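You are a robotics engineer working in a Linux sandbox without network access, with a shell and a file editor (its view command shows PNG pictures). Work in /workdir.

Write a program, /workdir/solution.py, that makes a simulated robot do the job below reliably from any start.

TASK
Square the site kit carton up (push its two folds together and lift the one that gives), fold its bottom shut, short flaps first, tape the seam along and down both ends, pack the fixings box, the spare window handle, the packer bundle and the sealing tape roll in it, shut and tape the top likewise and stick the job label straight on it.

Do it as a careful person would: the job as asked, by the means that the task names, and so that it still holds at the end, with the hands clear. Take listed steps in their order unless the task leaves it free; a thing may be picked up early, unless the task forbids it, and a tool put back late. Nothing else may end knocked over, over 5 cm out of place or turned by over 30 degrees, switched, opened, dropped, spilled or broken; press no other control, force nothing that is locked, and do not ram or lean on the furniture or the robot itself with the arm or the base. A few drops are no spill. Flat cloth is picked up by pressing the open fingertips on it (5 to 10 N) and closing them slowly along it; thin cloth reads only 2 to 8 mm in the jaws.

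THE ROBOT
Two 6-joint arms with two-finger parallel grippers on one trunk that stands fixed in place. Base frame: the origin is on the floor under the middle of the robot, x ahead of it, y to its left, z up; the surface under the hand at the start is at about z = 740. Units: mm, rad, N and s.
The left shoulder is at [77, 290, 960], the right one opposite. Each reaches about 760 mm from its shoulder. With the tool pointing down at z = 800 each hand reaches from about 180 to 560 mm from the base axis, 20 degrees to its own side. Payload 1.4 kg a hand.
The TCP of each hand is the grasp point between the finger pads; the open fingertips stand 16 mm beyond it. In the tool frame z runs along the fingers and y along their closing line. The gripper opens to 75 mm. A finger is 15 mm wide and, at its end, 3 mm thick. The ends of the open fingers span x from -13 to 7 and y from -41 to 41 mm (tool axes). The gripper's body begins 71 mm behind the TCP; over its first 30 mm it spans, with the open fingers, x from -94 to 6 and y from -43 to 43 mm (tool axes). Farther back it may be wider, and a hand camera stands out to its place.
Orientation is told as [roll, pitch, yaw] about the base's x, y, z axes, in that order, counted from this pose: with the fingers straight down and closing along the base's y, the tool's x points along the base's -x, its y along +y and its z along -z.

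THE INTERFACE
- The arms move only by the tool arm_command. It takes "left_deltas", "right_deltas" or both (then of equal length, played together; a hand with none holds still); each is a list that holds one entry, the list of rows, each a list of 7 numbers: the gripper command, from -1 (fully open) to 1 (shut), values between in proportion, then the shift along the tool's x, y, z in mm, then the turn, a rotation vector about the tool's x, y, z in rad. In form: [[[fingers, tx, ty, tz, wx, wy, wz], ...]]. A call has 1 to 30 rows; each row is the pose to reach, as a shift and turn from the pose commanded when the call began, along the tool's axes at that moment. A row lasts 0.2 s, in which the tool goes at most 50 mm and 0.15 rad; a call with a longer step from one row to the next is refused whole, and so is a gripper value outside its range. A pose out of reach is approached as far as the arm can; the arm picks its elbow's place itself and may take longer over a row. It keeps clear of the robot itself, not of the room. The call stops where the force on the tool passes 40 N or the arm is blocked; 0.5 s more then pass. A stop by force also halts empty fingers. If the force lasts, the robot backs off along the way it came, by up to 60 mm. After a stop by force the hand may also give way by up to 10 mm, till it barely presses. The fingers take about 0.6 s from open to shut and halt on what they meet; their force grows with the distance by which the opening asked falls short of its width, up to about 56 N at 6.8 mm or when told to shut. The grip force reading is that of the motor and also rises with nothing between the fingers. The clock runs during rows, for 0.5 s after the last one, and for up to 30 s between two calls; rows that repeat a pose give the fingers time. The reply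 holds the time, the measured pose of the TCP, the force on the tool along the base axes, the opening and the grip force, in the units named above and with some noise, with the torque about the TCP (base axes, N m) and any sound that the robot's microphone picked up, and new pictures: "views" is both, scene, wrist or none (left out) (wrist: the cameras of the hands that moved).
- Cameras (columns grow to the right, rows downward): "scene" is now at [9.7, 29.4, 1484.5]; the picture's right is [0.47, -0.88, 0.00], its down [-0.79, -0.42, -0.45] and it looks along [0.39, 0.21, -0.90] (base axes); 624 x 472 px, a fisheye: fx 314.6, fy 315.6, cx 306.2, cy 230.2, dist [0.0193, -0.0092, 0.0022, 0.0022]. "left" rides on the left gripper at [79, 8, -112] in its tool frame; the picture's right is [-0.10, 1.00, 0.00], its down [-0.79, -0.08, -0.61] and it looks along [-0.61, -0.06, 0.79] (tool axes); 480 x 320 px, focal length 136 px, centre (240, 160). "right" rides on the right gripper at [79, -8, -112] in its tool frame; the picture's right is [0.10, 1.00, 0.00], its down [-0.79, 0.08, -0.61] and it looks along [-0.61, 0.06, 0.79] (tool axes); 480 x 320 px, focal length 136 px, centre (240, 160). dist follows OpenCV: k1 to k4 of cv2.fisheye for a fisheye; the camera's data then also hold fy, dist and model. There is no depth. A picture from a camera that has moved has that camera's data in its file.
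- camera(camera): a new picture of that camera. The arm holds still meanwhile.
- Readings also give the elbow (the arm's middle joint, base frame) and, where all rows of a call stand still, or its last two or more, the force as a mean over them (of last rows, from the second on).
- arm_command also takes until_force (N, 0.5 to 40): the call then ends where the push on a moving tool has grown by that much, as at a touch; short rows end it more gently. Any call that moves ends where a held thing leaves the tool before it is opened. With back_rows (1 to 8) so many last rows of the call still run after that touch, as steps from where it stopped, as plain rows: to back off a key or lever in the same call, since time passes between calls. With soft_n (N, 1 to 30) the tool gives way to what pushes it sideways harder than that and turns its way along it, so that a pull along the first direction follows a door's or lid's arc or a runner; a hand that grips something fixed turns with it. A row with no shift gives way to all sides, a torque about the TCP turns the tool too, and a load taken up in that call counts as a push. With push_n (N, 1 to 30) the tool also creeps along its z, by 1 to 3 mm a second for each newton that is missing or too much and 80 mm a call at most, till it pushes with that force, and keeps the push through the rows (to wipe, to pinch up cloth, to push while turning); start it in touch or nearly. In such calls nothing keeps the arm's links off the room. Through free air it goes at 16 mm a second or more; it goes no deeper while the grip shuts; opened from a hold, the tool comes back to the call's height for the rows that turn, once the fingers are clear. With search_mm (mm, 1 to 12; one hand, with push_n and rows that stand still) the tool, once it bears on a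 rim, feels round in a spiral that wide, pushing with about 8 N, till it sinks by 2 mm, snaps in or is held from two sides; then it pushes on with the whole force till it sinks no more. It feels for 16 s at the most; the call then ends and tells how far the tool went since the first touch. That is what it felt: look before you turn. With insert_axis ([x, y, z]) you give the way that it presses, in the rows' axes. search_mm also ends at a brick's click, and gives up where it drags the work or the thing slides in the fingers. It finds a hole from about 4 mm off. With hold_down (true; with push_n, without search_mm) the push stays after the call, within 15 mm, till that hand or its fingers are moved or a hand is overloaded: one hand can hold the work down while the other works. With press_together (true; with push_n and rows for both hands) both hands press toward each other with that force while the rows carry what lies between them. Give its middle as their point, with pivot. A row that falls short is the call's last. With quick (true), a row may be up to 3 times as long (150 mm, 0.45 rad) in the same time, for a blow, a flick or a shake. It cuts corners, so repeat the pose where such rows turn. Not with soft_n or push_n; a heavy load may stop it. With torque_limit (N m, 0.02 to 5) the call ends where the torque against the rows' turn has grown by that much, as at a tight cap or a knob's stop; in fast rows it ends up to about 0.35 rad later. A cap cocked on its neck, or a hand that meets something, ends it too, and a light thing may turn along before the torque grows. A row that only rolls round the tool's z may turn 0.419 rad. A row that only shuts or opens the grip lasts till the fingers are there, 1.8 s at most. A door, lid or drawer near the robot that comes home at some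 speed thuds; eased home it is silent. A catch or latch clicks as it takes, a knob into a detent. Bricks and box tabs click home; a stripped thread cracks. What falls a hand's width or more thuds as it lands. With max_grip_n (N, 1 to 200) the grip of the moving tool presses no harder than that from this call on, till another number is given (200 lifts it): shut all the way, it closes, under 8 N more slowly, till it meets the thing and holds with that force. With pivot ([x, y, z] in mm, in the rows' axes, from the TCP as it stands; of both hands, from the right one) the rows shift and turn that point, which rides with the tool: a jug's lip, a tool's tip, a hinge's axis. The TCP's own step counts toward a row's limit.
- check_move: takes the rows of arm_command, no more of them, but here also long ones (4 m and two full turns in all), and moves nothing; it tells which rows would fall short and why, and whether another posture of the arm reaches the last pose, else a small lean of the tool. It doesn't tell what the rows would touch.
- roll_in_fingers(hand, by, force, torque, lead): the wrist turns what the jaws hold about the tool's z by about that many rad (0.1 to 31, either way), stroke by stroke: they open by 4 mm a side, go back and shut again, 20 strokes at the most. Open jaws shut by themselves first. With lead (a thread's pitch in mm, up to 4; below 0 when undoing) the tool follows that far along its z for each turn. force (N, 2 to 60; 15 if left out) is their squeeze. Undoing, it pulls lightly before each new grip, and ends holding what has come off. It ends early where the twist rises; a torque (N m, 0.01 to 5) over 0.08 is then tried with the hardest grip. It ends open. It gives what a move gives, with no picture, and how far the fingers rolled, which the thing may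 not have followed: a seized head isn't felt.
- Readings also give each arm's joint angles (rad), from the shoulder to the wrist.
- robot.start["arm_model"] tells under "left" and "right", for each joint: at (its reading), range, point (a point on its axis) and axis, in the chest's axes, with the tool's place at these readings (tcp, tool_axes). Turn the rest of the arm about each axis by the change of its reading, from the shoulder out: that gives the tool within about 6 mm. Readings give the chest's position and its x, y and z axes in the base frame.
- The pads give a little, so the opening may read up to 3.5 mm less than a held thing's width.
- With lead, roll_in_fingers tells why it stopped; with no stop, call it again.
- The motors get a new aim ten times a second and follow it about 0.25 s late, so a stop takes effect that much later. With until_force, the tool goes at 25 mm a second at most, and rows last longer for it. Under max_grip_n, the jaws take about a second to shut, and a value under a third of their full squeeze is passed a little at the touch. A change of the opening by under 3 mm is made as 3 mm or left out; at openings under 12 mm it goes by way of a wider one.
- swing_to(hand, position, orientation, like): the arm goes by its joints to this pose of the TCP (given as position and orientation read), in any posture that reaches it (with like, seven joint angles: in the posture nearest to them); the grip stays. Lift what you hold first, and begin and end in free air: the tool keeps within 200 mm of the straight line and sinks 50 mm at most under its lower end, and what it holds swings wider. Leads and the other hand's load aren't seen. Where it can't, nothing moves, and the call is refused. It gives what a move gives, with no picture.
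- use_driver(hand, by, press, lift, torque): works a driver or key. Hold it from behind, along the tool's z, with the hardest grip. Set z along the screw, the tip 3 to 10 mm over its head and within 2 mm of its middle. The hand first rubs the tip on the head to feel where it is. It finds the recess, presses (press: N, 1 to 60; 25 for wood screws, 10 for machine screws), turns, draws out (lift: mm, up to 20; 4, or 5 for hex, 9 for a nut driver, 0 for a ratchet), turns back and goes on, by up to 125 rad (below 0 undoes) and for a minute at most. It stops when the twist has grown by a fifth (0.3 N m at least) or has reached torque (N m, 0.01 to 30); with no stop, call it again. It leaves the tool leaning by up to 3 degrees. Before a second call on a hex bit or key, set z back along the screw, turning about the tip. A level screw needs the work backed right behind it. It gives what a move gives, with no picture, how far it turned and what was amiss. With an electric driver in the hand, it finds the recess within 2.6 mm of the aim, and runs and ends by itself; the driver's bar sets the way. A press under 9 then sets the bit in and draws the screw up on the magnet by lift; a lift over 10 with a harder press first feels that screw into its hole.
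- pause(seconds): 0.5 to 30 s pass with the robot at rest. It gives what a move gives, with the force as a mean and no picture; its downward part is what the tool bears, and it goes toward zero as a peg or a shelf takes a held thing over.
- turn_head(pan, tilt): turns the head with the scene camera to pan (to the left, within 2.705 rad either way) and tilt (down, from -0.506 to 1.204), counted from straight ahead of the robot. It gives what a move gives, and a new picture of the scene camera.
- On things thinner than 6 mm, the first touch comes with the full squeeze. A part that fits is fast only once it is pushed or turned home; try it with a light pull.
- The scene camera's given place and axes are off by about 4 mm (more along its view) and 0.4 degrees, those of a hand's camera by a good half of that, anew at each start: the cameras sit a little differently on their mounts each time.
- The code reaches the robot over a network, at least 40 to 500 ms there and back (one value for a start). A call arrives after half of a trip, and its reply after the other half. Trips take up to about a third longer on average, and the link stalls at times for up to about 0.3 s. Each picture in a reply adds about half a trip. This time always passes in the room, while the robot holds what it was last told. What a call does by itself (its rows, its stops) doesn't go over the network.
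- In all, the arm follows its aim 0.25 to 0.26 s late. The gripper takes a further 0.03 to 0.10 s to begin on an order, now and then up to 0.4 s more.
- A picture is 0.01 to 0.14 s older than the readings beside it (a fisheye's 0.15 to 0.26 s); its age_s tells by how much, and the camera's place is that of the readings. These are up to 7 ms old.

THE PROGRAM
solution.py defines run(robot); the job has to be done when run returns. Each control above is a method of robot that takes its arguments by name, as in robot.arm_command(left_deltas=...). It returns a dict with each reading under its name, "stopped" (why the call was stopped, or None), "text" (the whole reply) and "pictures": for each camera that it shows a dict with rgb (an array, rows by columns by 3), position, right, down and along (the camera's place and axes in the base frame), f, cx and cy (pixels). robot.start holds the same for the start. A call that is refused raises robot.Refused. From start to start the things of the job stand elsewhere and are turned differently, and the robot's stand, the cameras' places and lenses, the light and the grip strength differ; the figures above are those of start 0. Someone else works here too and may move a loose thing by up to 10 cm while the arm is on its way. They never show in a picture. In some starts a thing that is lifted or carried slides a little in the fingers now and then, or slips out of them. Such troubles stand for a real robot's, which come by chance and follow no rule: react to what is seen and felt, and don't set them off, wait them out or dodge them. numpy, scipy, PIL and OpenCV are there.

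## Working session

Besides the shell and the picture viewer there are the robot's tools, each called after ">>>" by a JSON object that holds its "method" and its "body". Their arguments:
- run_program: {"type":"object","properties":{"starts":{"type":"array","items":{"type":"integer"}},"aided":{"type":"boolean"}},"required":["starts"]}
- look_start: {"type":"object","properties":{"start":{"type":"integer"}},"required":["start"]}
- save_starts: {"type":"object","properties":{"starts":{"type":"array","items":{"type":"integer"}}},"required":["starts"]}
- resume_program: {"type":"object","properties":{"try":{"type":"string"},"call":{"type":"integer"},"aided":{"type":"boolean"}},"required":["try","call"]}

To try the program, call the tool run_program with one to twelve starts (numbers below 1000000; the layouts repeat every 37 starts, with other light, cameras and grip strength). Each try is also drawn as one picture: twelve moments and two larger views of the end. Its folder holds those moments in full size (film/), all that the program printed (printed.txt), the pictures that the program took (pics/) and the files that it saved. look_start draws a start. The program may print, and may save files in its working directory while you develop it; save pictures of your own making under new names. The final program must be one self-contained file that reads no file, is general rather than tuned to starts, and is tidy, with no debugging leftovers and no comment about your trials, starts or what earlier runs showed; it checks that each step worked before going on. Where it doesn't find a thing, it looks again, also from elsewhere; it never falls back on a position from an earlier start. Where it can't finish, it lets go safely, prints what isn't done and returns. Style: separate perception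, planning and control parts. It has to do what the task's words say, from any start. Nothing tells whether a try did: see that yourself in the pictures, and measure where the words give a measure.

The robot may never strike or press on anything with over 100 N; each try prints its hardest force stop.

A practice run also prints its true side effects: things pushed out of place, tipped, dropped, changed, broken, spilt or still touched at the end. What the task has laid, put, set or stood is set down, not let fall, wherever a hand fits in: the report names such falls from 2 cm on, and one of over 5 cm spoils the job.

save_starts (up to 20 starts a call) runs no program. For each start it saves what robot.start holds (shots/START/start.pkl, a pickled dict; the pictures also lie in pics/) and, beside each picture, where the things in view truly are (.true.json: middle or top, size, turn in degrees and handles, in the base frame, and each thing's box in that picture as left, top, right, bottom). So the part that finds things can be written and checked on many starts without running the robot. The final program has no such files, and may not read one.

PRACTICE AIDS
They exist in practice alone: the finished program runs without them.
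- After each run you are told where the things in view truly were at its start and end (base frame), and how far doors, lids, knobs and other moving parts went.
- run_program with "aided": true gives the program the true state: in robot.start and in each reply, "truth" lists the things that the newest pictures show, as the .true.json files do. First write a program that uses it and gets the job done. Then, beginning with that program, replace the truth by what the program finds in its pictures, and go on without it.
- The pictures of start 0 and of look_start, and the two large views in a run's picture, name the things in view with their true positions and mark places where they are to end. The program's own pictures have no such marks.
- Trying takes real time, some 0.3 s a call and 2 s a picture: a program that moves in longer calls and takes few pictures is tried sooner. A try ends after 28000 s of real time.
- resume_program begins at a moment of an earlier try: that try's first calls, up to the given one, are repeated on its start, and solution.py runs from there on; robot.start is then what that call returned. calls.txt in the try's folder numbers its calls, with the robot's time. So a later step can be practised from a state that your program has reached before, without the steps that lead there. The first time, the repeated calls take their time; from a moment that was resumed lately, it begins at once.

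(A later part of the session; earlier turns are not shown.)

```bash
cd /workdir; cat prog/00_head.py prog/10_geometry.py prog/20_arm.py
```

```text
"""Erects, packs, tapes and labels the site kit carton.

The file has these parts: geometry; models of the robot and of the things; perception;
planning; control; and the job, which ties them together. Lengths are in mm, forces in N,
joint angles in rad and all other angles in degrees.
"""

import functools
import itertools
import math
from collections import namedtuple

import cv2
import numpy as np
from scipy.optimize import minimize
from scipy.spatial.distance import cdist
from scipy.spatial.transform import Rotation

TABLE = 740.0


class Trouble(Exception):
    """A step did not go as it should."""


# --------------------------------------------------------------------------------------
# Geometry
# --------------------------------------------------------------------------------------

X, Y, UP = np.eye(3)
TOOL_DOWN = np.diag([-1.0, 1.0, -1.0])
CORNERS = np.array(list(itertools.product((-1.0, 1.0), repeat=3)))

Pose = namedtuple("Pose", "p R")
Box = namedtuple("Box", "centre axes half")
Spot = namedtuple("Spot", "x y yaw")  # a place on the bench, yaw in degrees


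def sin(degrees):
    return math.sin(math.radians(degrees))


def cos(degrees):
    return math.cos(math.radians(degrees))


def wrap(degrees, period=360.0):
    return (degrees + period / 2) % period - period / 2


def cross(a, b):
    return np.array([a[1] * b[2] - a[2] * b[1], a[2] * b[0] - a[0] * b[2],
                     a[0] * b[1] - a[1] * b[0]])


def unit(v):
    return np.asarray(v, float) / np.linalg.norm(v)


def heading(degrees):
    return np.array([cos(degrees), sin(degrees), 0.0])


def bearing(v):
    return math.degrees(math.atan2(v[1], v[0]))


def about_z(degrees):
    return np.array([heading(degrees), heading(degrees + 90), UP]).T


def about_x(degrees):
    c, s = cos(degrees), sin(degrees)
    return np.array([[1, 0, 0], [0, c, -s], [0, s, c]])


def about_y(degrees):
    c, s = cos(degrees), sin(degrees)
    return np.array([[c, 0, s], [0, 1, 0], [-s, 0, c]])


def rotation(vector):
    return cv2.Rodrigues(np.asarray(vector, float))[0]


def turn_between(a, b):
    """The rotation vector, in the axes a, that leads to the axes b."""
    return Rotation.from_matrix(a.T @ b).as_rotvec()


def tool_axes(along, closing):
    """Tool axes with the fingers along one vector, closing as near as can be along another."""
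    z = unit(along)
    y = unit(closing - np.dot(closing, z) * z)
    return np.array([cross(y, z), y, z]).T


def leaning(x, y):
    """Downwards, tilted by so many degrees towards x and towards y."""
    return unit([sin(x) / cos(x), sin(y) / cos(y), -1.0])


def pose_of(spot, z=TABLE):
    return Pose(np.array([spot.x, spot.y, z]), about_z(spot.yaw))


def point(frame, *local):
    return frame.p + frame.R @ np.array(local, float)


def compose(frame, local):
    return Pose(point(frame, *local.p), frame.R @ local.R)


def seen_from(frame, pose):
    return Pose(frame.R.T @ (pose.p - frame.p), frame.R.T @ pose.R)


def raised(pose, height):
    return Pose(pose.p + height * UP, pose.R)


def blend(a, b, t):
    return Pose(a.p + (b.p - a.p) * t, a.R @ rotation(turn_between(a.R, b.R) * t))


def between(a, b, t):
    return Spot(*(np.array(a) + (np.array(b) - np.array(a)) * t))


def apart(a, b):
    return math.hypot(a[0] - b[0], a[1] - b[1])


def block(frame, low, high):
    """The box between two corners that are given in a frame."""
    low, high = np.array(low, float), np.array(high, float)
    return Box(point(frame, *(low + high) / 2), frame.R, np.abs(high - low) / 2)


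def corners(box):
    return box.centre + (CORNERS * box.half) @ box.axes.T


def fill(box, radius):
    """Balls (rows of x, y, z, radius) that fill a box."""
    radius = min(radius, max(box.half.min(), 8.0))
    ways = [np.linspace(-half, half, math.ceil(half / radius) + 1)
            for half in np.maximum(box.half - radius, 0)]
    centres = box.centre + np.array(list(itertools.product(*ways))) @ box.axes.T
    return np.hstack([centres, np.full((len(centres), 1), radius)])


def gap_to_boxes(balls, boxes):
    """The least distance of balls from boxes; below 0 if they overlap."""
    if not len(boxes) or not len(balls):
        return math.inf
    centres, axes, halves = (np.array(part) for part in zip(*boxes))
    out = np.abs((balls[None, :, :3] - centres[:, None]) @ axes) - halves[:, None]
    distance = np.linalg.norm(np.maximum(out, 0), axis=2) + np.minimum(out.max(axis=2), 0)
    return float((distance - balls[:, 3]).min())


def gap_between_balls(a, b):
    return float((cdist(a[:, :3], b[:, :3]) - a[:, 3:] - b[:, 3]).min())


def gap_on_bench(a, b):
    """How far two boxes are apart seen from above, along the edge that parts them best."""
    ways = np.hstack([a.axes, b.axes])[:2].T
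    ways = np.array([unit(way) for way in ways if np.linalg.norm(way) > 0.5])
    sa, sb = corners(a)[:, :2] @ ways.T, corners(b)[:, :2] @ ways.T
    return float(np.maximum(sa.min(0) - sb.max(0), sb.min(0) - sa.max(0)).max())


# --------------------------------------------------------------------------------------
# Model of the robot
# --------------------------------------------------------------------------------------

SIDE = {"left": 1.0, "right": -1.0}
OTHER = {"left": "right", "right": "left"}
LIMITS = np.array([[-2.583, 3.019], [-1.536, 2.059], [0.45, 3.054],
                   [-1.536, 1.536], [0.035, 3.107], [-2.059, 2.059]])
STIFFNESS = np.array([80.0, 80.0, 80.0, 10.0, 10.0, 10.0])  # N m per rad
UPPER_ARM, FOREARM, ELBOW_OFFSET, WRIST_LINK = 264.0, 245.0, 60.0, 74.0
WRIST_TO_TCP = np.array([44.0, 0.0, 166.3])
FINGERTIP = np.array([-3.0, 0.0, 16.0])
WIDE_OPEN = 75.0
FRICTION = np.array([10.0, 22.0, 20.0, 18.0, 14.0, 10.0])  # the joints' dead bands, in mrad


def shoulder(hand):
    return np.array([60.0, 300.0 * SIDE[hand], 960.0])


def inverse(hand, pose):
    """Joint angles for a pose; the elbow's angle passes its limit if the pose is too far off."""
    x, z = pose.R[:, 0], pose.R[:, 2]
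    wrist = pose.p - pose.R @ WRIST_TO_TCP - shoulder(hand)
    swing = math.atan2(wrist[1], wrist[0])
    out = np.array([math.cos(swing), math.sin(swing), 0.0])
    aside = math.asin(max(-1.0, min(1.0, z[1] * out[0] - z[0] * out[1])))
    pitch = math.atan2(-z[2], z @ out)
    if pitch < -2:
        pitch += 2 * math.pi
    r = math.hypot(wrist[0], wrist[1]) - 20.0 - WRIST_LINK * math.cos(pitch)
    h = wrist[2] + WRIST_LINK * math.sin(pitch)
    a, b = UPPER_ARM, math.hypot(FOREARM, ELBOW_OFFSET)
    d = min(max(math.hypot(r, h), 20.0), a + b - 0.01)
    lift = math.atan2(r, h) - math.acos((a * a + d * d - b * b) / (2 * a * d))
    elbow = (math.pi - math.acos((a * a + b * b - d * d) / (2 * a * b))
             + math.atan2(ELBOW_OFFSET, FOREARM))
    flex = pitch - (lift + elbow - math.pi / 2)
    elbow -= max(0.0, math.hypot(r, h) - d) / 200
    unrolled = -math.sin(pitch) * out - math.cos(pitch) * UP
    roll = math.atan2(cross(unrolled, x) @ z, unrolled @ x)
    s = SIDE[hand]
    return np.array([-s * swing, lift, elbow, flex, math.pi / 2 + s * aside, -s * roll])


def chain(hand, q):
    """The tool's pose, and a point on and the direction of each joint's axis."""
    s = SIDE[hand]
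    out = np.array([math.cos(q[0]), -s * math.sin(q[0]), 0.0])
    across = np.array([-out[1], out[0], 0.0])

    def way(pitch):
        return math.cos(pitch) * out - math.sin(pitch) * UP

    fore = q[1] + q[2] - math.pi / 2
    pitch, aside, roll = fore + q[3], s * (q[4] - math.pi / 2), -s * q[5]
    root = shoulder(hand) + 20.0 * out
    elbow = root + UPPER_ARM * way(q[1] - math.pi / 2)
    flexor = elbow + FOREARM * way(fore) + ELBOW_OFFSET * way(fore - math.pi / 2)
    wrist = flexor + WRIST_LINK * way(pitch)
    z = math.cos(aside) * way(pitch) + math.sin(aside) * across
    unrolled = way(pitch + math.pi / 2)
    x = math.cos(roll) * unrolled + math.sin(roll) * cross(z, unrolled)
    R = np.array([x, cross(z, x), z]).T
    points = np.array([shoulder(hand), root, elbow, flexor, wrist, wrist])
    axes = np.array([-s * UP, across, across, across, -s * unrolled, -s * z])
    return Pose(wrist + R @ WRIST_TO_TCP, R), points, axes


def resting(hand):
    return Pose(np.array([130.0, 570.0 * SIDE[hand], 1010.0]), about_z(75 * SIDE[hand]) @ TOOL_DOWN)


def forward(hand, q):
    return chain(hand, q)[0]


def joint_margin(q):
    return float(np.minimum(q - LIMITS[:, 0], LIMITS[:, 1] - q).min())


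def within_limits(q):
    return np.clip(q, LIMITS[:, 0] + 0.015, LIMITS[:, 1] - 0.015)


def reachable(hand, pose):
    """The pose itself, or a near one that keeps inside the joints' limits."""
    q = inverse(hand, pose)
    return pose if joint_margin(q) > 0.01 else forward(hand, within_limits(q))


def give(hand, q, at):
    """How far each joint gives way, per newton along each axis, when the tool pushes at a point."""
    _, points, axes = chain(hand, q)
    return np.cross(axes, at - points) / 1000 / STIFFNESS[:, None]


class Calibration(namedtuple("Calibration", "joints shift mount")):
    """What has to be added to an arm's joint readings, to its place and to its camera's pose."""

    SPREAD = np.array([0.03] * 6 + [6.0, 5.0, 3.0] + [2.0] * 3 + [0.004] * 3)

    @classmethod
    def of(cls, values):
        return cls(values[:6], values[6:9], Pose(values[9:12], rotation(values[12:])))

    def tool(self, hand, q):
        p, R = forward(hand, q + self.joints)
        return Pose(p + self.shift, R)

    def readings(self, hand, pose):
        return inverse(hand, Pose(pose.p - self.shift, pose.R)) - self.joints


FINGER_BALLS = np.array([(-3, 1, 11, 5), (-8, 2, 4, 6), (1, 2, 2, 5), (-13, 3, -8, 9), (-2, 3, -9, 8),
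                         (-22, 5, -22, 12), (-6, 5, -23, 11), (-42, 8, -38, 15), (-10, 8, -42, 15),
                         (-70, 8, -56, 14)], float)
PALM_BALLS = np.array([(x, y, -80, 22) for x in (-16, -44, -72) for y in (-21, 21)]
                      + [(-44, 0, z, 31) for z in (-115, -140, -165)]
                      + [(90, 0, -120, 16), (62, 0, -118, 7), (38, 0, -116, 7), (14, 0, -114, 9)],
                      float)


def hand_balls(opening):
    finger = FINGER_BALLS + [0, opening / 2, 0, 0]
    return np.vstack([finger, finger * [1, -1, 1, 1], PALM_BALLS])


def carried_by(pose, balls):
    return np.hstack([pose.p + balls[:, :3] @ pose.R.T, balls[:, 3:]])


def arm_balls(hand, q, on_tool):
    """Balls that fill the arm, after those that ride on its tool."""
    pose, (_, root, elbow, flexor, wrist, _), axes = chain(hand, q)
    back, link = SIDE[hand] * axes[4], unit(wrist - flexor)
    offset = cross(unit(flexor - elbow), axes[1])
    balls = [(*wrist + back * d - link * e, r)
             for d, e, r in ((35, 0, 32), (60, 0, 31), (60, 35, 28), (35, 60, 30), (0, 74, 40))]
    balls += [(*elbow + (flexor - elbow) * t + offset * 30 * (1 - t), r)
              for t, r in zip(np.linspace(0, 0.85, 7), (58, 52, 42, 36, 34, 34, 34))]
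    balls += [(*root + (elbow - root) * t, r)
              for t, r in zip(np.linspace(0.2, 0.85, 5), (45, 42, 42, 45, 52))]
    return np.vstack([carried_by(pose, on_tool), balls])


BASE = Pose(np.zeros(3), np.eye(3))
TRUNK = [block(BASE, (-80, -420, 860), (160, 420, 895)),
         block(BASE, (-80, -38, 890), (-4, 38, 1550))]
```

```bash
cd /workdir; cat prog/30_things.py prog/45_moves.py
```

```text
# --------------------------------------------------------------------------------------
# Models of the things
# --------------------------------------------------------------------------------------

Solid = namedtuple("Solid", "colour points")  # convex
Kind = namedtuple("Kind", "name build yaws")  # build(*angles) gives its solids

ANY_WAY, EITHER_END, ROUND, FACING = range(-180, 180, 10), range(-110, 70, 10), (0,), range(-40, 41, 8)

LENGTH, WIDTH, HEIGHT, FLAP, CARD = 220.0, 150.0, 96.0, 74.5, 3.5
SHORT_HINGE = 44.0  # above the middle of the walls
FEEDER_HEIGHT = 75.0
LABEL_LENGTH, LABEL_WIDTH = 114.0, 76.0


def prism(colour, outline, low, high):
    return Solid(colour, np.array([(x, y, z) for x, y in outline for z in (low, high)], float))


def cuboid(colour, xs, ys, zs):
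    return prism(colour, list(itertools.product(xs, ys)), *zs)


def drum(colour, x, y, radius, zs):
    outline = [(x + radius * cos(a), y + radius * sin(a)) for a in range(0, 360, 20)]
    return prism(colour, outline, *zs)


def rigid(name, yaws, *solids):
    return Kind(name, lambda: solids, yaws)


def folds(angle):
    """The four folds of the lying carton, from the one that stays to the one that gives."""
    rise = WIDTH * np.array([cos(angle), 0.0, sin(angle)])
    stays, below = np.array([-LENGTH / 2, 0, CARD]), np.array([LENGTH / 2, 0, CARD])
    return stays, stays + rise, below, below + rise


def lying_carton(angle):
    outward = np.array([(-1, 0, -1), (-1, 0, 1), (1, 0, -1), (1, 0, 1)]) * [sin(angle), 0, 1] * CARD
    return [Solid("warm", np.array([fold + (0, end * (HEIGHT / 2 + FLAP), 0)
                                    for fold in folds(angle) + outward for end in (-1, 1)]))]


def flap_axes(end, angle):
    """Along a flap and out of its outer face; the flap stands on the wall that faces `end`."""
    return cos(angle) * UP - sin(angle) * end, cos(angle) * end + sin(angle) * UP


def standing_carton(middle, *angles):
    """Walls with their middle at that height; flaps on the +x, -x, +y and -y wall."""
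    solids = [cuboid("warm", (-TO_END, TO_END), (-TO_SIDE, TO_SIDE), (0, middle + HEIGHT / 2))]
    for facing, angle in zip((0, 180, 90, 270), angles):
        end, across = heading(facing), heading(facing + 90)
        out, up, wide = ((LENGTH / 2, SHORT_HINGE, WIDTH / 2 - 2) if facing % 180 == 0
                         else (WIDTH / 2, HEIGHT / 2, LENGTH / 2))
        along, face = flap_axes(end, angle)
        hinge = out * end + (middle + up) * UP
        solids.append(Solid("warm", hinge + (CORNERS + (1, 0, 1))
                            @ np.array([FLAP / 2 * along, wide * across, CARD / 2 * face])))
    return solids


TO_FLAP_EDGES, TO_SHUT_FACE = HEIGHT / 2 + FLAP + 1.5, HEIGHT / 2 + CARD  # from the walls' middle
TO_END, TO_SIDE = LENGTH / 2 + CARD, WIDTH / 2 + CARD
LYING = Kind("carton", lying_carton, ANY_WAY)
UPSIDE_DOWN = Kind("carton", functools.partial(standing_carton, TO_FLAP_EDGES), EITHER_END)
ON_END = rigid("carton", range(-90, 90, 10),
               cuboid("warm", (-TO_FLAP_EDGES, TO_SHUT_FACE), (-TO_SIDE, TO_SIDE), (0, 2 * TO_END)))
UPRIGHT = Kind("carton", functools.partial(standing_carton, TO_SHUT_FACE), EITHER_END)
WALL_MIDDLE = {UPSIDE_DOWN: TO_FLAP_EDGES, UPRIGHT: TO_SHUT_FACE}
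OPEN, SHUT = (0.0,) * 4, (90.0,) * 4

FIXINGS = rigid("fixings box", EITHER_END, cuboid("warm", (-55, 55), (-25, 25), (0, 32)))
HANDLE = rigid("window handle", ANY_WAY,
               cuboid("warm", (-71, -7), (10, 20), (0, 18)),
               cuboid("warm", (-46, -31), (-6, 10), (2, 16)),
               prism("warm", [(-48, -5), (-47, -19), (60, -11), (71, -5), (58, 1)], 0, 18))
BUNDLE = rigid("packer bundle", EITHER_END, cuboid("green", (-50, 50), (-14.5, 14.5), (0, 24)))
ROLL = rigid("sealing tape roll", ROUND, drum("dark", 0, 0, 27, (0, 20)))
CONTENTS = (FIXINGS, HANDLE, BUNDLE, ROLL)
GUN = rigid("tape gun", ANY_WAY,
            cuboid("red", (-153, -28), (-28, -5), (14, 44)),
            drum("warm", 31.5, 7, 55, (5, 55)),
            drum("dark", 141.5, -50.5, 12, (4, 56)))
FEEDER = rigid("label feeder", ANY_WAY,
               cuboid("dark", (-23, 84), (-59, 59), (0, FEEDER_HEIGHT - 1)),
               cuboid("white", (-LABEL_LENGTH / 2, LABEL_LENGTH / 2),
                      (-LABEL_WIDTH / 2, LABEL_WIDTH / 2), (FEEDER_HEIGHT - 1, FEEDER_HEIGHT)))
LEAFLET = rigid("leaflet", FACING,
                cuboid("white", (-96, 96), (-210, 210), (0, 3)),
                Solid("white", np.array([(x + thick, y, z) for x, z in ((-96, 0), (40, 265))
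                                         for y in (-210, 210) for thick in (0, 4)], float)))
BENCH_DEPTH, BENCH_WIDTH = 691.0, 1329.0
BENCH = rigid("bench", FACING, cuboid("bench", (-BENCH_DEPTH / 2, BENCH_DEPTH / 2),
                                   (-BENCH_WIDTH / 2, BENCH_WIDTH / 2), (-0.1, 0)))


class Thing(namedtuple("Thing", "kind spot angles", defaults=[()])):
    """A thing at its place on the bench, with the angles of its folds if it has any."""

    @property
    def frame(self):
        return pose_of(self.spot)

    def solids(self):
        p, R = self.frame
        return [Solid(colour, p + points @ R.T) for colour, points in self.kind.build(*self.angles)]

    def boxes(self):
        return [block(self.frame, points.min(0), points.max(0))
                for _, points in self.kind.build(*self.angles)]

    def balls(self):
        return np.vstack([fill(box, 25.0) for box in self.boxes()])

    def moved(self, spot):
        return self._replace(spot=spot)


def rim(carton):
    """The frame in the middle of a standing carton, at the height of its long flaps' hinges."""
    return pose_of(carton.spot, TABLE + WALL_MIDDLE[carton.kind] + HEIGHT / 2)


def open_walls(carton):
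    """The walls of the upright carton with their open flaps, as boxes."""
    top = TO_SHUT_FACE + TO_FLAP_EDGES
    return [block(carton.frame, s * np.array(low), s * np.array(high) + top * UP) for s in (-1, 1)
            for low, high in (((LENGTH / 2, -TO_SIDE, 0), (TO_END, TO_SIDE, 0)),
                              ((-TO_END, WIDTH / 2, 0), (TO_END, TO_SIDE, 0)))]


def overhang(bench, points):
    """How far points lie beyond the bench's green top; below 0 inside it."""
    local = np.abs((points - bench.frame.p) @ bench.frame.R)
    return np.maximum(local[..., 0] - BENCH_DEPTH / 2, local[..., 1] - BENCH_WIDTH / 2)
# --------------------------------------------------------------------------------------
# Planning: how the hands work on the things
# --------------------------------------------------------------------------------------

NO_FORCE = np.zeros(3)
Aim = namedtuple("Aim", "pose force at", defaults=[NO_FORCE, None])  # pushing with a force at a point


def touching(frame, place, along, closing, force=NO_FORCE, contact=FINGERTIP):
    """The aim that brings a point of the tool to a place; all but that point are in the frame."""
    R, at = frame.R @ tool_axes(along, closing), point(frame, *place)
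    return Aim(Pose(at - R @ contact, R), frame.R @ force, at)


def both(aim, values):
    """A path for each hand, with one aim for each of the values."""
    return {hand: [aim(hand, value) for value in values] for hand in SIDE}


# Squaring up: the left fingertips stop the fold that stays, the right ones lift the other.

FLAT_FOLDS = {"left": -LENGTH / 2 * X, "right": (LENGTH / 2 + WIDTH) * X}


def at_fold(hand, frame, place, push=0.0, down=0.0):
    s = SIDE[hand]
    return touching(frame, place, leaning(35 if s > 0 else -12, 6), -X, (s * push, 0, -down))


def opening_up(hand, frame, start, angle):
    """The aim when the walls stand at an angle; start is where the fingertips met their fold."""
    def by_angle(*pairs):
        return np.interp(angle, pairs[::2], pairs[1::2])

    wall, normal = np.array([cos(angle), 0, sin(angle)]), np.array([-sin(angle), 0, cos(angle)])
    force = by_angle(0, 1, 55, 4) * normal - by_angle(0, 18, 10, 16, 30, 9, 60, 6, 105, 5, 145, 2) * wall
    if hand == "right":
        return touching(frame, start + WIDTH * (wall - X),
                        leaning(by_angle(30, -12, 100, 25), by_angle(30, 6, 100, 24)), -X, force,
                        FINGERTIP + by_angle(20, 0, 70, 20) * np.array([0, 0.42, -1]))
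    return touching(frame, start + max(angle - 100, 0) * np.array([-4, 0, 2.5]),
                    leaning(by_angle(40, 35, 90, 50), 7), -X,
                    (-force[0], 0, -4) if angle <= 100 else NO_FORCE)


# Turning over and carrying: the carton hangs between the two shut grippers' tips and swings
# about them. A pivot is a frame between the tips, with its y axis towards the left hand.

Hold = namedtuple("Hold", "start end half lift sweep pitches", defaults=[0.0, None])
SWEEP = 60.0  # how far the tools pitch along with a carton that swings


def clamping(hand, pivot, half, pitch, squeeze=0.0, bear=0.0):
    s = SIDE[hand]
    return touching(pivot, s * half * Y, (cos(pitch), -0.85 * s, -sin(pitch)), Y, (0, -s * squeeze, bear))


def swinging(hand, hold, share, squeeze=0.0, weight=0.0):
    """The aim at a share of the way from lifting the carton to setting it down."""
    top = hold.end.p[2] + hold.lift
    pivot = blend(hold.start, hold.end, np.interp(share, (0.1, 0.75), (0, 1)))
    pivot.p[2] = np.interp(share, (0, 0.5 if hold.sweep else 0.15, 0.75, 1),
                           (hold.start.p[2], top, top, hold.end.p[2]))
    pitch = hold.pitches[hand] + np.interp(share, (0.1, 0.7), (0, hold.sweep))
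    return clamping(hand, pivot, hold.half, pitch, squeeze,
                    np.interp(share, (0, 0.1, 0.9, 1), (0, weight / 2, weight / 2, -1)))


def beside(hand, hold, at_end=False):
    """A fingertip's width from the carton, before the hold or after it."""
    return clamping(hand, hold[at_end], hold.half + 28, hold.pitches[hand] + at_end * hold.sweep)


def pivot_in(thing, place, turn=0.0):
    return compose(thing.frame, Pose(np.array(place, float), about_z(turn)))


def standing_up(lying, spot):
    """Holds the squared carton by its ends, off its middle towards the bottom flaps."""
    angle, lever = lying.angles[0], 35.0
    return Hold(pivot_in(lying, (WIDTH / 2 * cos(angle), -lever, CARD + WIDTH / 2 * sin(angle)), 90),
                pose_of(spot._replace(yaw=spot.yaw + 90), TABLE + TO_FLAP_EDGES + lever),
                TO_END, 32.0, SWEEP)


BALANCE = 12.0  # from the walls' middle towards the open flaps, once the bottom is shut


def tipping_on_end(carton, spot):
    return Hold(pivot_in(carton, (-70, 0, TO_FLAP_EDGES - BALANCE)),
                pivot_in(Thing(ON_END, spot), (-BALANCE, 0, TO_END + 70)),
                TO_SIDE, 41.0, SWEEP)


def tipping_upright(carton, spot):
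    lever = BALANCE + 32
    return Hold(pivot_in(carton, (-lever, 0, TO_END)), pose_of(spot, TABLE + TO_SHUT_FACE + lever),
                TO_SIDE, 68.0, SWEEP)


def carrying(carton, spot, by_ends):
    place, turn = (0, 0, WALL_MIDDLE[carton.kind] + 25), 90 if by_ends else 0
    return Hold(pivot_in(carton, place, turn), pivot_in(carton.moved(spot), place, turn),
                TO_END if by_ends else TO_SIDE, 10.0)


# Folding the flaps, both of a pair at once so that the pushes cancel out.

def on_short_flap(hand, carton, angle, push=0.0, gap=0.0, further=0.0):
    """The left hand has the near flap, the right hand the far one."""
    end, share = -SIDE[hand] * X, min(angle / 135, 1)
    along, face = flap_axes(end, angle)
    place = (LENGTH / 2 * end + (SHORT_HINGE - HEIGHT / 2) * UP + (CARD + 1.5 + gap) * face
             + (np.interp(angle, (45, 120), (58, 44)) + further) * along)
    if hand == "left":
        return touching(rim(carton), place, leaning(40 - 23 * share, 0), Y, -push * face,
                        (-9, 0, 16))
    return touching(rim(carton), place + 22 * Y, leaning(-10 * share, 35 - 11 * share),
                    heading(180 + 45 * share), -push * face)


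def on_long_flap(hand, carton, out, up, tilt, push=0.0, down=0.0):
    s = SIDE[hand]
    return touching(rim(carton), (-20, s * out, up + 2), leaning(28, -s * tilt), Y, (0, -s * push, -down))


LONG_FLAP_START = ((115, 100, 25), (115, 52, 25))
LONG_FLAP_FOLD = ((78, 52, 15, 2), (65, 52, 15, 6), (25, 52, 28, 4), (26, 30, 35, 2, 4), (22, 6, 35, 0, 4))
LONG_FLAP_END = ((28, 30, 35), (40, 62, 35), (110, 85, 35))


def astride_seam(carton, up=0.0, down=0.0):
    """The left hand's open fingertips, one on each long flap."""
    return touching(rim(carton), (0, 0, CARD + up), leaning(45, 0), Y, -down * UP, (5, 0, 16))


def beside_seam(carton, up=0.0, down=0.0):
    return touching(rim(carton), (0, 52, CARD + up), leaning(10, -50), Y, -down * UP)


# Taping: the gun's roller runs up the far end, along the seam and down the near end.

ROLLER, ROLLER_RADIUS = np.array([141.5, -50.5, 29.0]), 12.0
TAPING_GRASP = Pose(np.array([-55.0, -16.5, 26.0]), tool_axes(leaning(15, 0), -Y))


def with_roller(carton, place, slope, force=NO_FORCE):
    """The roller's middle at a place in the rim's frame, the handle at a slope above the seam."""
    nose = np.array([cos(slope), 0, -sin(slope)])
    gun = np.array([nose, cross(-Y, nose), -Y]).T
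    tool = compose(Pose(np.array(place, float) - gun @ ROLLER, gun), TAPING_GRASP)
    return Aim(compose(rim(carton), tool), rim(carton).R @ force, point(rim(carton), *place))


def seam_slope(x):
    return float(np.interp(x, (-55, 78), (43, 84)))


# Picking things up. For each: its width, where it may be gripped, and the hardest grip it takes.

Grip = namedtuple("Grip", "width xs y force weight")
GRIPS = {FIXINGS: Grip(50.0, (0, -18, 18, -36, 36), 0.0, 20.0, 1.5),
         HANDLE: Grip(13.0, (18,), -8.0, 45.0, 1.5),
         BUNDLE: Grip(29.0, (0, -18, 18, -34, 34), 0.0, 25.0, 0.6),
         ROLL: Grip(54.0, (0,), 0.0, 18.0, 0.4),
         GUN: Grip(23.0, (-62,), -16.5, 200.0, 5.3)}


def grasps(kind):
    """Poses of the tool in a thing's frame, the most upright and central first."""
    grip = GRIPS[kind]
    for tilt, x, turn in itertools.product((0, -9, 9, -18, 18, -28, 28, -40, 40), grip.xs, (0, 180)):
        R = about_y(tilt) @ about_z(turn) @ TOOL_DOWN
        lowest = min((R @ (edge, 0, 16))[2] for edge in (-13, 7))
        yield Pose(np.array([x, grip.y, (8.0 if kind is GUN else 5.0) - lowest]), R)


FLOOR = 2 * CARD + 0.5
LANES = {FIXINGS: (-17, 0), HANDLE: (33, 0), BUNDLE: (28, 18), ROLL: (-12, 32)}  # across, height


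def berths(carton, kind, side):
    """Where a thing may lie in the carton: the bundle on the handle, the roll on the box."""
    across, height = LANES[kind]
    return [compose(carton.frame, Pose(np.array([x, side * across, FLOOR + height]), about_z(90 - 90 * side)))
            for x in (0, -6, 6, -12, 12, -18, 18, -25, 25) if abs(x) < 13 or not height]


# Dragging: the fingertips press on a thing and slide it over the bench.

def pressing_on(spot, press, up=0.0, down=0.0):
    """Press is the pose of the tool in the thing's frame."""
    pose = raised(compose(pose_of(spot), press), up)
    return Aim(pose, -down * UP, point(pose, *FINGERTIP))


# Labelling: one hand pinches the label's free end and lays it, the other presses it on.

Pinch = namedtuple("Pinch", "hand turn roll target")
LABEL_PEEL = ((0, 0, 10), (0, 16, 10), (7, 46, 10), (7, 96, 10))  # along, up, tilt
LABEL_LAY = ((9, 80, 5), (9, 45, 5), (6, 30, 12), (2, 16, 20), (0, 8, 26))


def label_frame(feeder):
    return pose_of(feeder.spot, TABLE + FEEDER_HEIGHT)


def label_places(carton):
    """On either long flap, half way along it, and either way round."""
    return [compose(rim(carton), Pose(np.array([0, y, CARD]), about_z(yaw)))
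            for y in (33, -33) for yaw in (0, 180)]


def pinching(pinch, frame, x, up, tilt, back=0.0):
    """The jaws above and below the free end of a label that would lie in that frame."""
    along = cos(tilt) * heading(pinch.turn) - sin(tilt) * UP
    place = np.array([x - LABEL_LENGTH / 2, -22 * sin(pinch.turn), up]) - back * along
    return touching(frame, place, along, pinch.roll * UP, contact=np.zeros(3))


def on_label(hand, carton, place, up=0.0, down=0.0):
    local = rim(carton).R.T @ (place - rim(carton).p)
    return touching(rim(carton), local + up * UP, leaning(8, -35 * SIDE[hand]), Y, -down * UP)
```

```bash
cd /workdir; cat prog/50_plan.py
```

```text
# --------------------------------------------------------------------------------------
# Planning: free ways, places and grasps
# --------------------------------------------------------------------------------------

def boxes_of(things):
    return [box for thing in things for box in thing.boxes()]


def bench_top(leeway=0.0):
    return [block(BASE, (190, -1200, TABLE - 200), (1200, 1200, TABLE - leeway))]


def clearance(hand, q, on_tool, boxes, other_arm=None):
    balls = arm_balls(hand, q, on_tool)
    gaps = [gap_to_boxes(balls, boxes), gap_to_boxes(balls[:-10], TRUNK)]
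    if other_arm is not None:
        gaps.append(gap_between_balls(balls, other_arm))
    return min(gaps)


def route(hand, start, goal, on_tool, boxes, other_arm, margin=30.0):
    """Joint angles to pass through on a free way from start to goal, or None."""
    def room(q):
        return clearance(hand, q, on_tool, boxes, other_arm)

    ends = [(q, room(q) - 3) for q in (start, goal)]

    def free(a, b):
        count = int(np.abs(b - a).max() / 0.05) + 2
        for t in sorted(np.linspace(0, 1, count), key=lambda t: abs(t - 0.5)):
            q = a + (b - a) * t
            if room(q) < min(margin, *(gap + 40 * np.abs(q - end).max() for end, gap in ends)):
                return False
        return True

    def drawn_back(q, up, back):
        p, R = forward(hand, q)
        return np.clip(inverse(hand, Pose(p + up * UP - back * R[:, 2], R)), *(LIMITS + (0.05, -0.05)).T)

    if free(start, goal):
        return [goal]
    trees = [[[end]] for end in (start, goal)]
    for tree, end in zip(trees, (start, goal)):
        for up, back in ((50, 0), (0, 50), (120, 0), (60, 80), (200, 40)):
            if free(end, drawn_back(end, up, back)):
                tree.append([end, drawn_back(end, up, back)])
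    for out, home in itertools.product(*trees):
        if free(out[-1], home[-1]):
            return out[1:] + home[::-1]
    chance = np.random.default_rng(0)
    for n in range(500):
        grown, other = trees[n % 2], trees[1 - n % 2]
        q = start + (goal - start) * chance.random() + chance.normal(size=6) * (0.25 + n / 800)
        way = min(grown, key=lambda way: np.linalg.norm(way[-1] - q))
        if joint_margin(q) > 0.05 and free(way[-1], q):
            grown.append(way + [q])
            for back in sorted(other, key=lambda way: np.linalg.norm(way[-1] - q))[:3]:
                if free(q, back[-1]):
                    out, home = (grown[-1], back) if n % 2 == 0 else (back, grown[-1])
                    return out[1:] + home[::-1]
    return None


def viewpoints(hand):
    """Poses above the bench, in postures like those of the work, for calibrating a hand."""
    s = SIDE[hand]
    return [Pose(np.array([x, y * s, z]), about_z(yaw * s) @ about_y(-pitch) @ about_x(-lean * s)
                 @ TOOL_DOWN @ about_z(roll * s))
            for x, y, z, yaw, pitch, lean, roll in ((370, 330, 930, -70, 0, 0, 0),
                                                    (330, 150, 940, -10, -10, 0, 0),
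                                                    (420, 60, 930, 10, 10, 45, -15),
                                                    (500, 130, 920, -20, 40, 0, -80),
                                                    (470, 200, 920, -10, 35, 0, 85))]


SHUT_HAND = hand_balls(0.0)


class Choice(namedtuple("Choice", "merit option")):
    def option_or(self, complaint):
        if self.option is None:
            raise Trouble(complaint)
        return self.option


def merit(paths, boxes=(), on_tool=SHUT_HAND, room=25.0):
    """1 or more if the hands can follow their paths with ease, 0 or less if they can't."""
    postures, ease = [], math.inf
    for hand, path in paths.items():
        for aim in path:
            postures.append((hand, inverse(hand, aim.pose)))
            ease = min(ease, joint_margin(postures[-1][1]) / 0.15)
            if ease <= 0:
                return ease
    return min(ease, *(clearance(hand, q, on_tool, boxes) / room for hand, q in postures))


def choose(options, merits, enough=1.0):
    """The first option whose merits are all enough, else the one whose worst merit is best."""
    best = Choice(0.0, None)
    for option in options:
        worst = math.inf
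        for value in merits(option):
            worst = min(worst, value)
            if worst <= best.merit:
                break
        if worst > best.merit:
            best = Choice(worst, option)
        if best.merit >= enough:
            break
    return best


def swept(paths, on_tool=SHUT_HAND):
    return np.vstack([arm_balls(hand, inverse(hand, aim.pose), on_tool)
                      for hand, path in paths.items() for aim in path])


def joined(*parts):
    return {hand: [aim for paths in parts for aim in paths.get(hand, ())] for hand in SIDE}


def carried(thing, grasp):
    """The balls of a thing as they ride on a tool that holds it."""
    return carried_by(seen_from(grasp, BASE), thing.moved(Spot(0, 0, 0)).balls() - (0, 0, TABLE, 0))


def standing_room(thing, boxes, bench, spill, room=30.0):
    """Merit of a place: clear of the boxes, and at most `spill` beyond the bench's edge."""
    points = np.vstack([solid.points for solid in thing.solids()])
    gaps = [gap_on_bench(own, box) for own in thing.boxes() for box in boxes]
    return min(1 + (spill - overhang(bench, points).max()) / 10, min(gaps, default=99) / room)


def squaring_paths(flat):
    def aim(hand, angle):
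        return opening_up(hand, flat.frame, FLAT_FOLDS[hand] - 15 * SIDE[hand] * X * (angle == 0), angle)
    return both(aim, (0, 30, 60, 100, 120, 143))


def hold_path(hand, hold):
    return ([swinging(hand, hold, share) for share in (0.7, 0, 0.5, 1)]
            + [beside(hand, hold), beside(hand, hold, True)])


def fit_hold(hold, boxes):
    """The hold with the pitch that suits each hand best."""
    def merits(hand):
        return lambda pitch: [merit({hand: hold_path(hand, hold._replace(pitches={hand: pitch}))},
                                    boxes, room=15)]

    pitches = {}
    for hand in SIDE:
        tried = (45, 30, 60, 15, 75) if hold.sweep else (65, 50, 80, 35, 95, 20, 110)
        pitches[hand] = choose(tried, merits(hand))
        if pitches[hand].option is None:
            return Choice(0.0, None)
    return Choice(min(choice.merit for choice in pitches.values()),
                  hold._replace(pitches={hand: choice.option for hand, choice in pitches.items()}))


def short_flap_paths(carton):
    return both(lambda hand, angle: on_short_flap(hand, carton, angle, gap=20 * (angle == 0)), (0, 70, 138))


def long_flap_paths(carton):
    ways = (*LONG_FLAP_START, LONG_FLAP_FOLD[1], LONG_FLAP_FOLD[-1])
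    return joined(both(lambda hand, way: on_long_flap(hand, carton, *way), ways),
                  {"left": [astride_seam(carton, 70), astride_seam(carton), beside_seam(carton)]})


def taping_paths(carton):
    end, top = TO_END + ROLLER_RADIUS, CARD + ROLLER_RADIUS
    return {"right": [with_roller(carton, (x, 0, z), slope) for x, z, slope in (
        (end + 25, top + 15, 85), (end + 25, top - 60, 88), (78, top, 84), (0, top, 60),
        (-55, top, 43), (-end - 20, top, 43), (-end, top - 60, 43), (-end, top - 60, 62))]}


def label_paths(pinch, feeder):
    frame = label_frame(feeder)
    return {pinch.hand: [pinching(pinch, frame, *LABEL_PEEL[0], back=50)]
            + [pinching(pinch, frame, *way) for way in LABEL_PEEL[::3]]}


def laying_paths(pinch, carton):
    return {pinch.hand: [pinching(pinch, pinch.target, *LABEL_LAY[0]),
                         pinching(pinch, pinch.target, *LABEL_LAY[-1]),
                         pinching(pinch, pinch.target, *LABEL_LAY[-1], back=55)],
            OTHER[pinch.hand]: [on_label(OTHER[pinch.hand], carton, point(pinch.target, 35, 0, 0), 40)]}


Transfer = namedtuple("Transfer", "hand thing grasp target")


def grip_paths(hand, frame, grasp, height):
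    pose = compose(frame, grasp)
    return {hand: [Aim(pose), Aim(raised(pose, height))]}


def alike(thing):
    """The thing, turned in each way that it looks the same."""
    step = {ROUND: 20, EITHER_END: 180}.get(thing.kind.yaws, 360)
    return [thing.moved(thing.spot._replace(yaw=thing.spot.yaw + turn)) for turn in range(0, 360, step)]


class Planner:
    """Chooses places, holds and grasps among the things as they were last seen."""

    def __init__(self, bench, things):
        self.bench, self.things = bench, things
        self.front = bench.spot.x - BENCH_DEPTH / 2

    def obstacles(self, *but):
        return boxes_of(thing for name, thing in self.things.items() if name not in but)

    def fixed(self):
        return self.obstacles("carton", *(kind.name for kind in CONTENTS))

    def grid(self, xs, ys, yaws, near):
        spots = [Spot(*spot) for spot in itertools.product(xs, ys, yaws)]
        return sorted(spots, key=lambda spot: apart(spot, near) + 2 * abs(spot.yaw - near.yaw))

    def transfer(self, thing, targets, walls=(), options=None, hands=tuple(SIDE)):
        """How to take a thing to one of some frames, which may lie between walls."""
        around = self.obstacles(thing.kind.name) + bench_top(8)
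        there = self.obstacles(thing.kind.name, "carton") + list(walls) + bench_top(8) if walls else around
        width = GRIPS[thing.kind].width
        wide, narrow = hand_balls(min(width + 20, WIDE_OPEN)), hand_balls(width + 6)
        best = Choice(0.0, None)
        for grasp, hand in itertools.product(options or grasps(thing.kind), hands):
            pick = choose(alike(thing), lambda turned: [
                merit(grip_paths(hand, turned.frame, grasp, 55), around, wide, 8)])
            if pick.merit > best.merit:
                place = choose(targets, lambda target: [merit(grip_paths(
                    hand, target, grasp, TABLE + 195 - target.p[2] if walls else 45), there, narrow, 6)])
                if min(pick.merit, place.merit) > best.merit:
                    best = Choice(min(pick.merit, place.merit),
                                  Transfer(hand, pick.option, grasp, place.option))
            if best.merit >= 1:
                break
        return best

    def spot_for(self, thing, merits, spots):
        """Where the thing is now if that will do, else the first of the spots that suits well."""
        here = choose([thing], merits)
        if here.merit >= 0.6:
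            return thing.spot
        return max(here, choose((thing.moved(spot) for spot in spots), merits),
                   key=lambda choice: choice.merit).option_or("no place suits the " + thing.kind.name).spot

    def carton_spots(self, yaws, near):
        xs = [x for x in range(330, 520, 15) if x >= self.front + 85][:7]
        return self.grid(xs, range(-200, 181, 20), yaws, near)

    def squaring_spot(self, flat, press=None):
        boxes = self.fixed()

        def merits(flat):
            ends = np.array([point(flat.frame, *FLAT_FOLDS[hand] - 25 * SIDE[hand] * X) for hand in SIDE])
            yield -overhang(self.bench, ends).max() / 10
            yield merit(squaring_paths(flat), boxes, room=15)
            yield standing_room(flat._replace(angles=(125.0,)), boxes, self.bench, 60, 10)
            if flat.spot != here.spot:
                yield self.drag(here, flat.spot).merit
            yield self.stand_up(flat._replace(angles=(90.0,))).merit

        here = flat
        xs = [x for x in range(330, 520, 20) if x >= self.front + 85][:6]
        yaw = flat.spot.yaw
        yaws = [yaw + wrap(wanted - yaw) for wanted in (-70, -80, -90, -100)]
        return self.spot_for(flat, merits, self.grid(xs, range(-220, -19, 25), yaws, flat.spot))

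    def drag(self, thing, spot):
        """Which hand presses where, and with its tool how turned, to slide the flat carton."""
        way = [between(thing.spot, spot, share) for share in np.linspace(0, 1, 6)]
        boxes = self.fixed()
        now = standing_room(thing, boxes, self.bench, 70, 10)
        free = min(standing_room(thing.moved(step), boxes, self.bench, 70, 10) for step in way[1:])
        if free < min(now, 1) - 0.1:
            return Choice(0.0, None)
        presses = ((hand, Pose(np.array([x, y, 2 * CARD + 16]), about_z(turn) @ TOOL_DOWN))
                   for y in (0, -40, 40, -75) for x in (75, 30, 120, -15, 165, -55)
                   for turn in range(0, 360, 45) for hand in ("right", "left"))
        return choose(presses, lambda press: [merit(
            {press[0]: [pressing_on(step, press[1], up) for step, up in ((way[0], 45), (way[2], 0), (way[-1], 45))]},
            boxes, hand_balls(WIDE_OPEN))])

    def stand_up(self, lying):
        boxes = self.fixed()

        def merits(option):
            carton = Thing(UPSIDE_DOWN, option[0], OPEN)
            yield merit(hold_paths(standing_up(lying, *option)), boxes, room=15)
            yield merit(short_flap_paths(carton), boxes)
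            yield standing_room(carton, boxes, self.bench, 15)

        start = choose((35, 50, 20), lambda pitch: [
            merit({hand: nearing(hand, standing_up(lying, lying.spot, pitch)) for hand in SIDE}, boxes, room=15)])
        spots = self.carton_spots((-55, -68), Spot(390, -50, -55))[:120] if start.option else []
        return choose(((spot, start.option) for spot in spots), merits)

    def carry(self, carton, spot):
        """A hold that takes the standing carton to a spot, or else a part of the way."""
        boxes = self.fixed()

        def merits(option):
            yield merit(hold_paths(carrying(carton, *option)), boxes, room=15)
            for share in (0.3, 0.6, 1):
                yield standing_room(carton.moved(between(carton.spot, option[0], share)),
                                    boxes, self.bench, 45, 10)

        return choose(((between(carton.spot, spot, share), by_ends, pitch) for share in (1, 0.5)
                       for by_ends in (False, True) for pitch in (60, 75, 45, 90, 30)), merits)

    def taping_spot(self, carton):
        boxes = self.fixed()
        no_gun = self.obstacles("carton", GUN.name, *(kind.name for kind in CONTENTS))
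        gun = np.vstack([carried(self.things[GUN.name], TAPING_GRASP), hand_balls(GRIPS[GUN].width)])

        def merits(carton):
            yield 1 + (12 - abs(carton.spot.yaw + 22)) / 10
            yield merit(long_flap_paths(carton), boxes)
            if carton.kind is UPRIGHT:
                yield merit(short_flap_paths(carton), boxes)
            yield merit(taping_paths(carton), no_gun, gun)
            yield standing_room(carton, boxes, self.bench, 30)

        return self.spot_for(carton, merits, self.carton_spots((-15, -22, -30), carton.spot))

    def packing_merits(self, carton):
        walls, boxes = open_walls(carton), self.fixed()
        yield standing_room(carton, boxes, self.bench, 40)
        for kind in (ROLL, FIXINGS):
            hand = hand_balls(GRIPS[kind].width + 6)
            yield choose(itertools.product(itertools.islice(grasps(kind), 50), berths(carton, kind, 1)),
                         lambda o: [merit(grip_paths("left", o[1], o[0], TABLE + 195 - o[1].p[2]),
                                          walls, hand, 6)]).merit

    def packing_spot(self, carton):
        return self.spot_for(carton, self.packing_merits, self.carton_spots((-15, -25, -35), carton.spot))

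    def tip_on_end(self, carton):
        boxes = self.fixed()

        def merits(option):
            on_end = Thing(ON_END, option[0])
            yield merit(hold_paths(tipping_on_end(carton, *option)), boxes, room=15)
            yield standing_room(on_end, boxes, self.bench, 70)
            yield self.tip_upright(on_end, option[0]).merit

        spots = self.carton_spots((0, -12), Spot(390, carton.spot.y / 2, 0))[:60]
        return choose(((spot, pitch) for spot in spots for pitch in (40, 25)), merits)

    def tip_upright(self, carton, near):
        boxes = self.fixed()

        def merits(option):
            yield merit(hold_paths(tipping_upright(carton, *option)), boxes, room=15)
            yield standing_room(Thing(UPRIGHT, option[0], OPEN), boxes, self.bench, 40)

        spots = self.carton_spots((0, -12, -25), near)[:60]
        return choose(((spot, pitch) for spot in spots for pitch in (40, 25)), merits)

    def labelling(self, carton):
        feeder, fixed = self.things[FEEDER.name], self.fixed()
        around = boxes_of([carton, self.things[LEAFLET.name]]) + bench_top(8)

        def merits(pinch):
            yield merit(laying_paths(pinch, carton), fixed, room=15)
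            yield merit(label_paths(pinch, feeder), around, hand_balls(30), 15)

        return choose((Pinch(hand, turn, roll, target)
                       for turn in (0, -15, 15, -30, 30, -45, 45, -60, 60) for hand in SIDE
                       for roll in (1, -1) for target in label_places(carton)), merits)

    def labelling_spot(self, carton):
        def merits(carton):
            yield standing_room(carton, self.fixed(), self.bench, 40, 15)
            yield self.labelling(carton).merit

        return self.spot_for(carton, merits, self.carton_spots((-25, 0), carton.spot)[::3])
```

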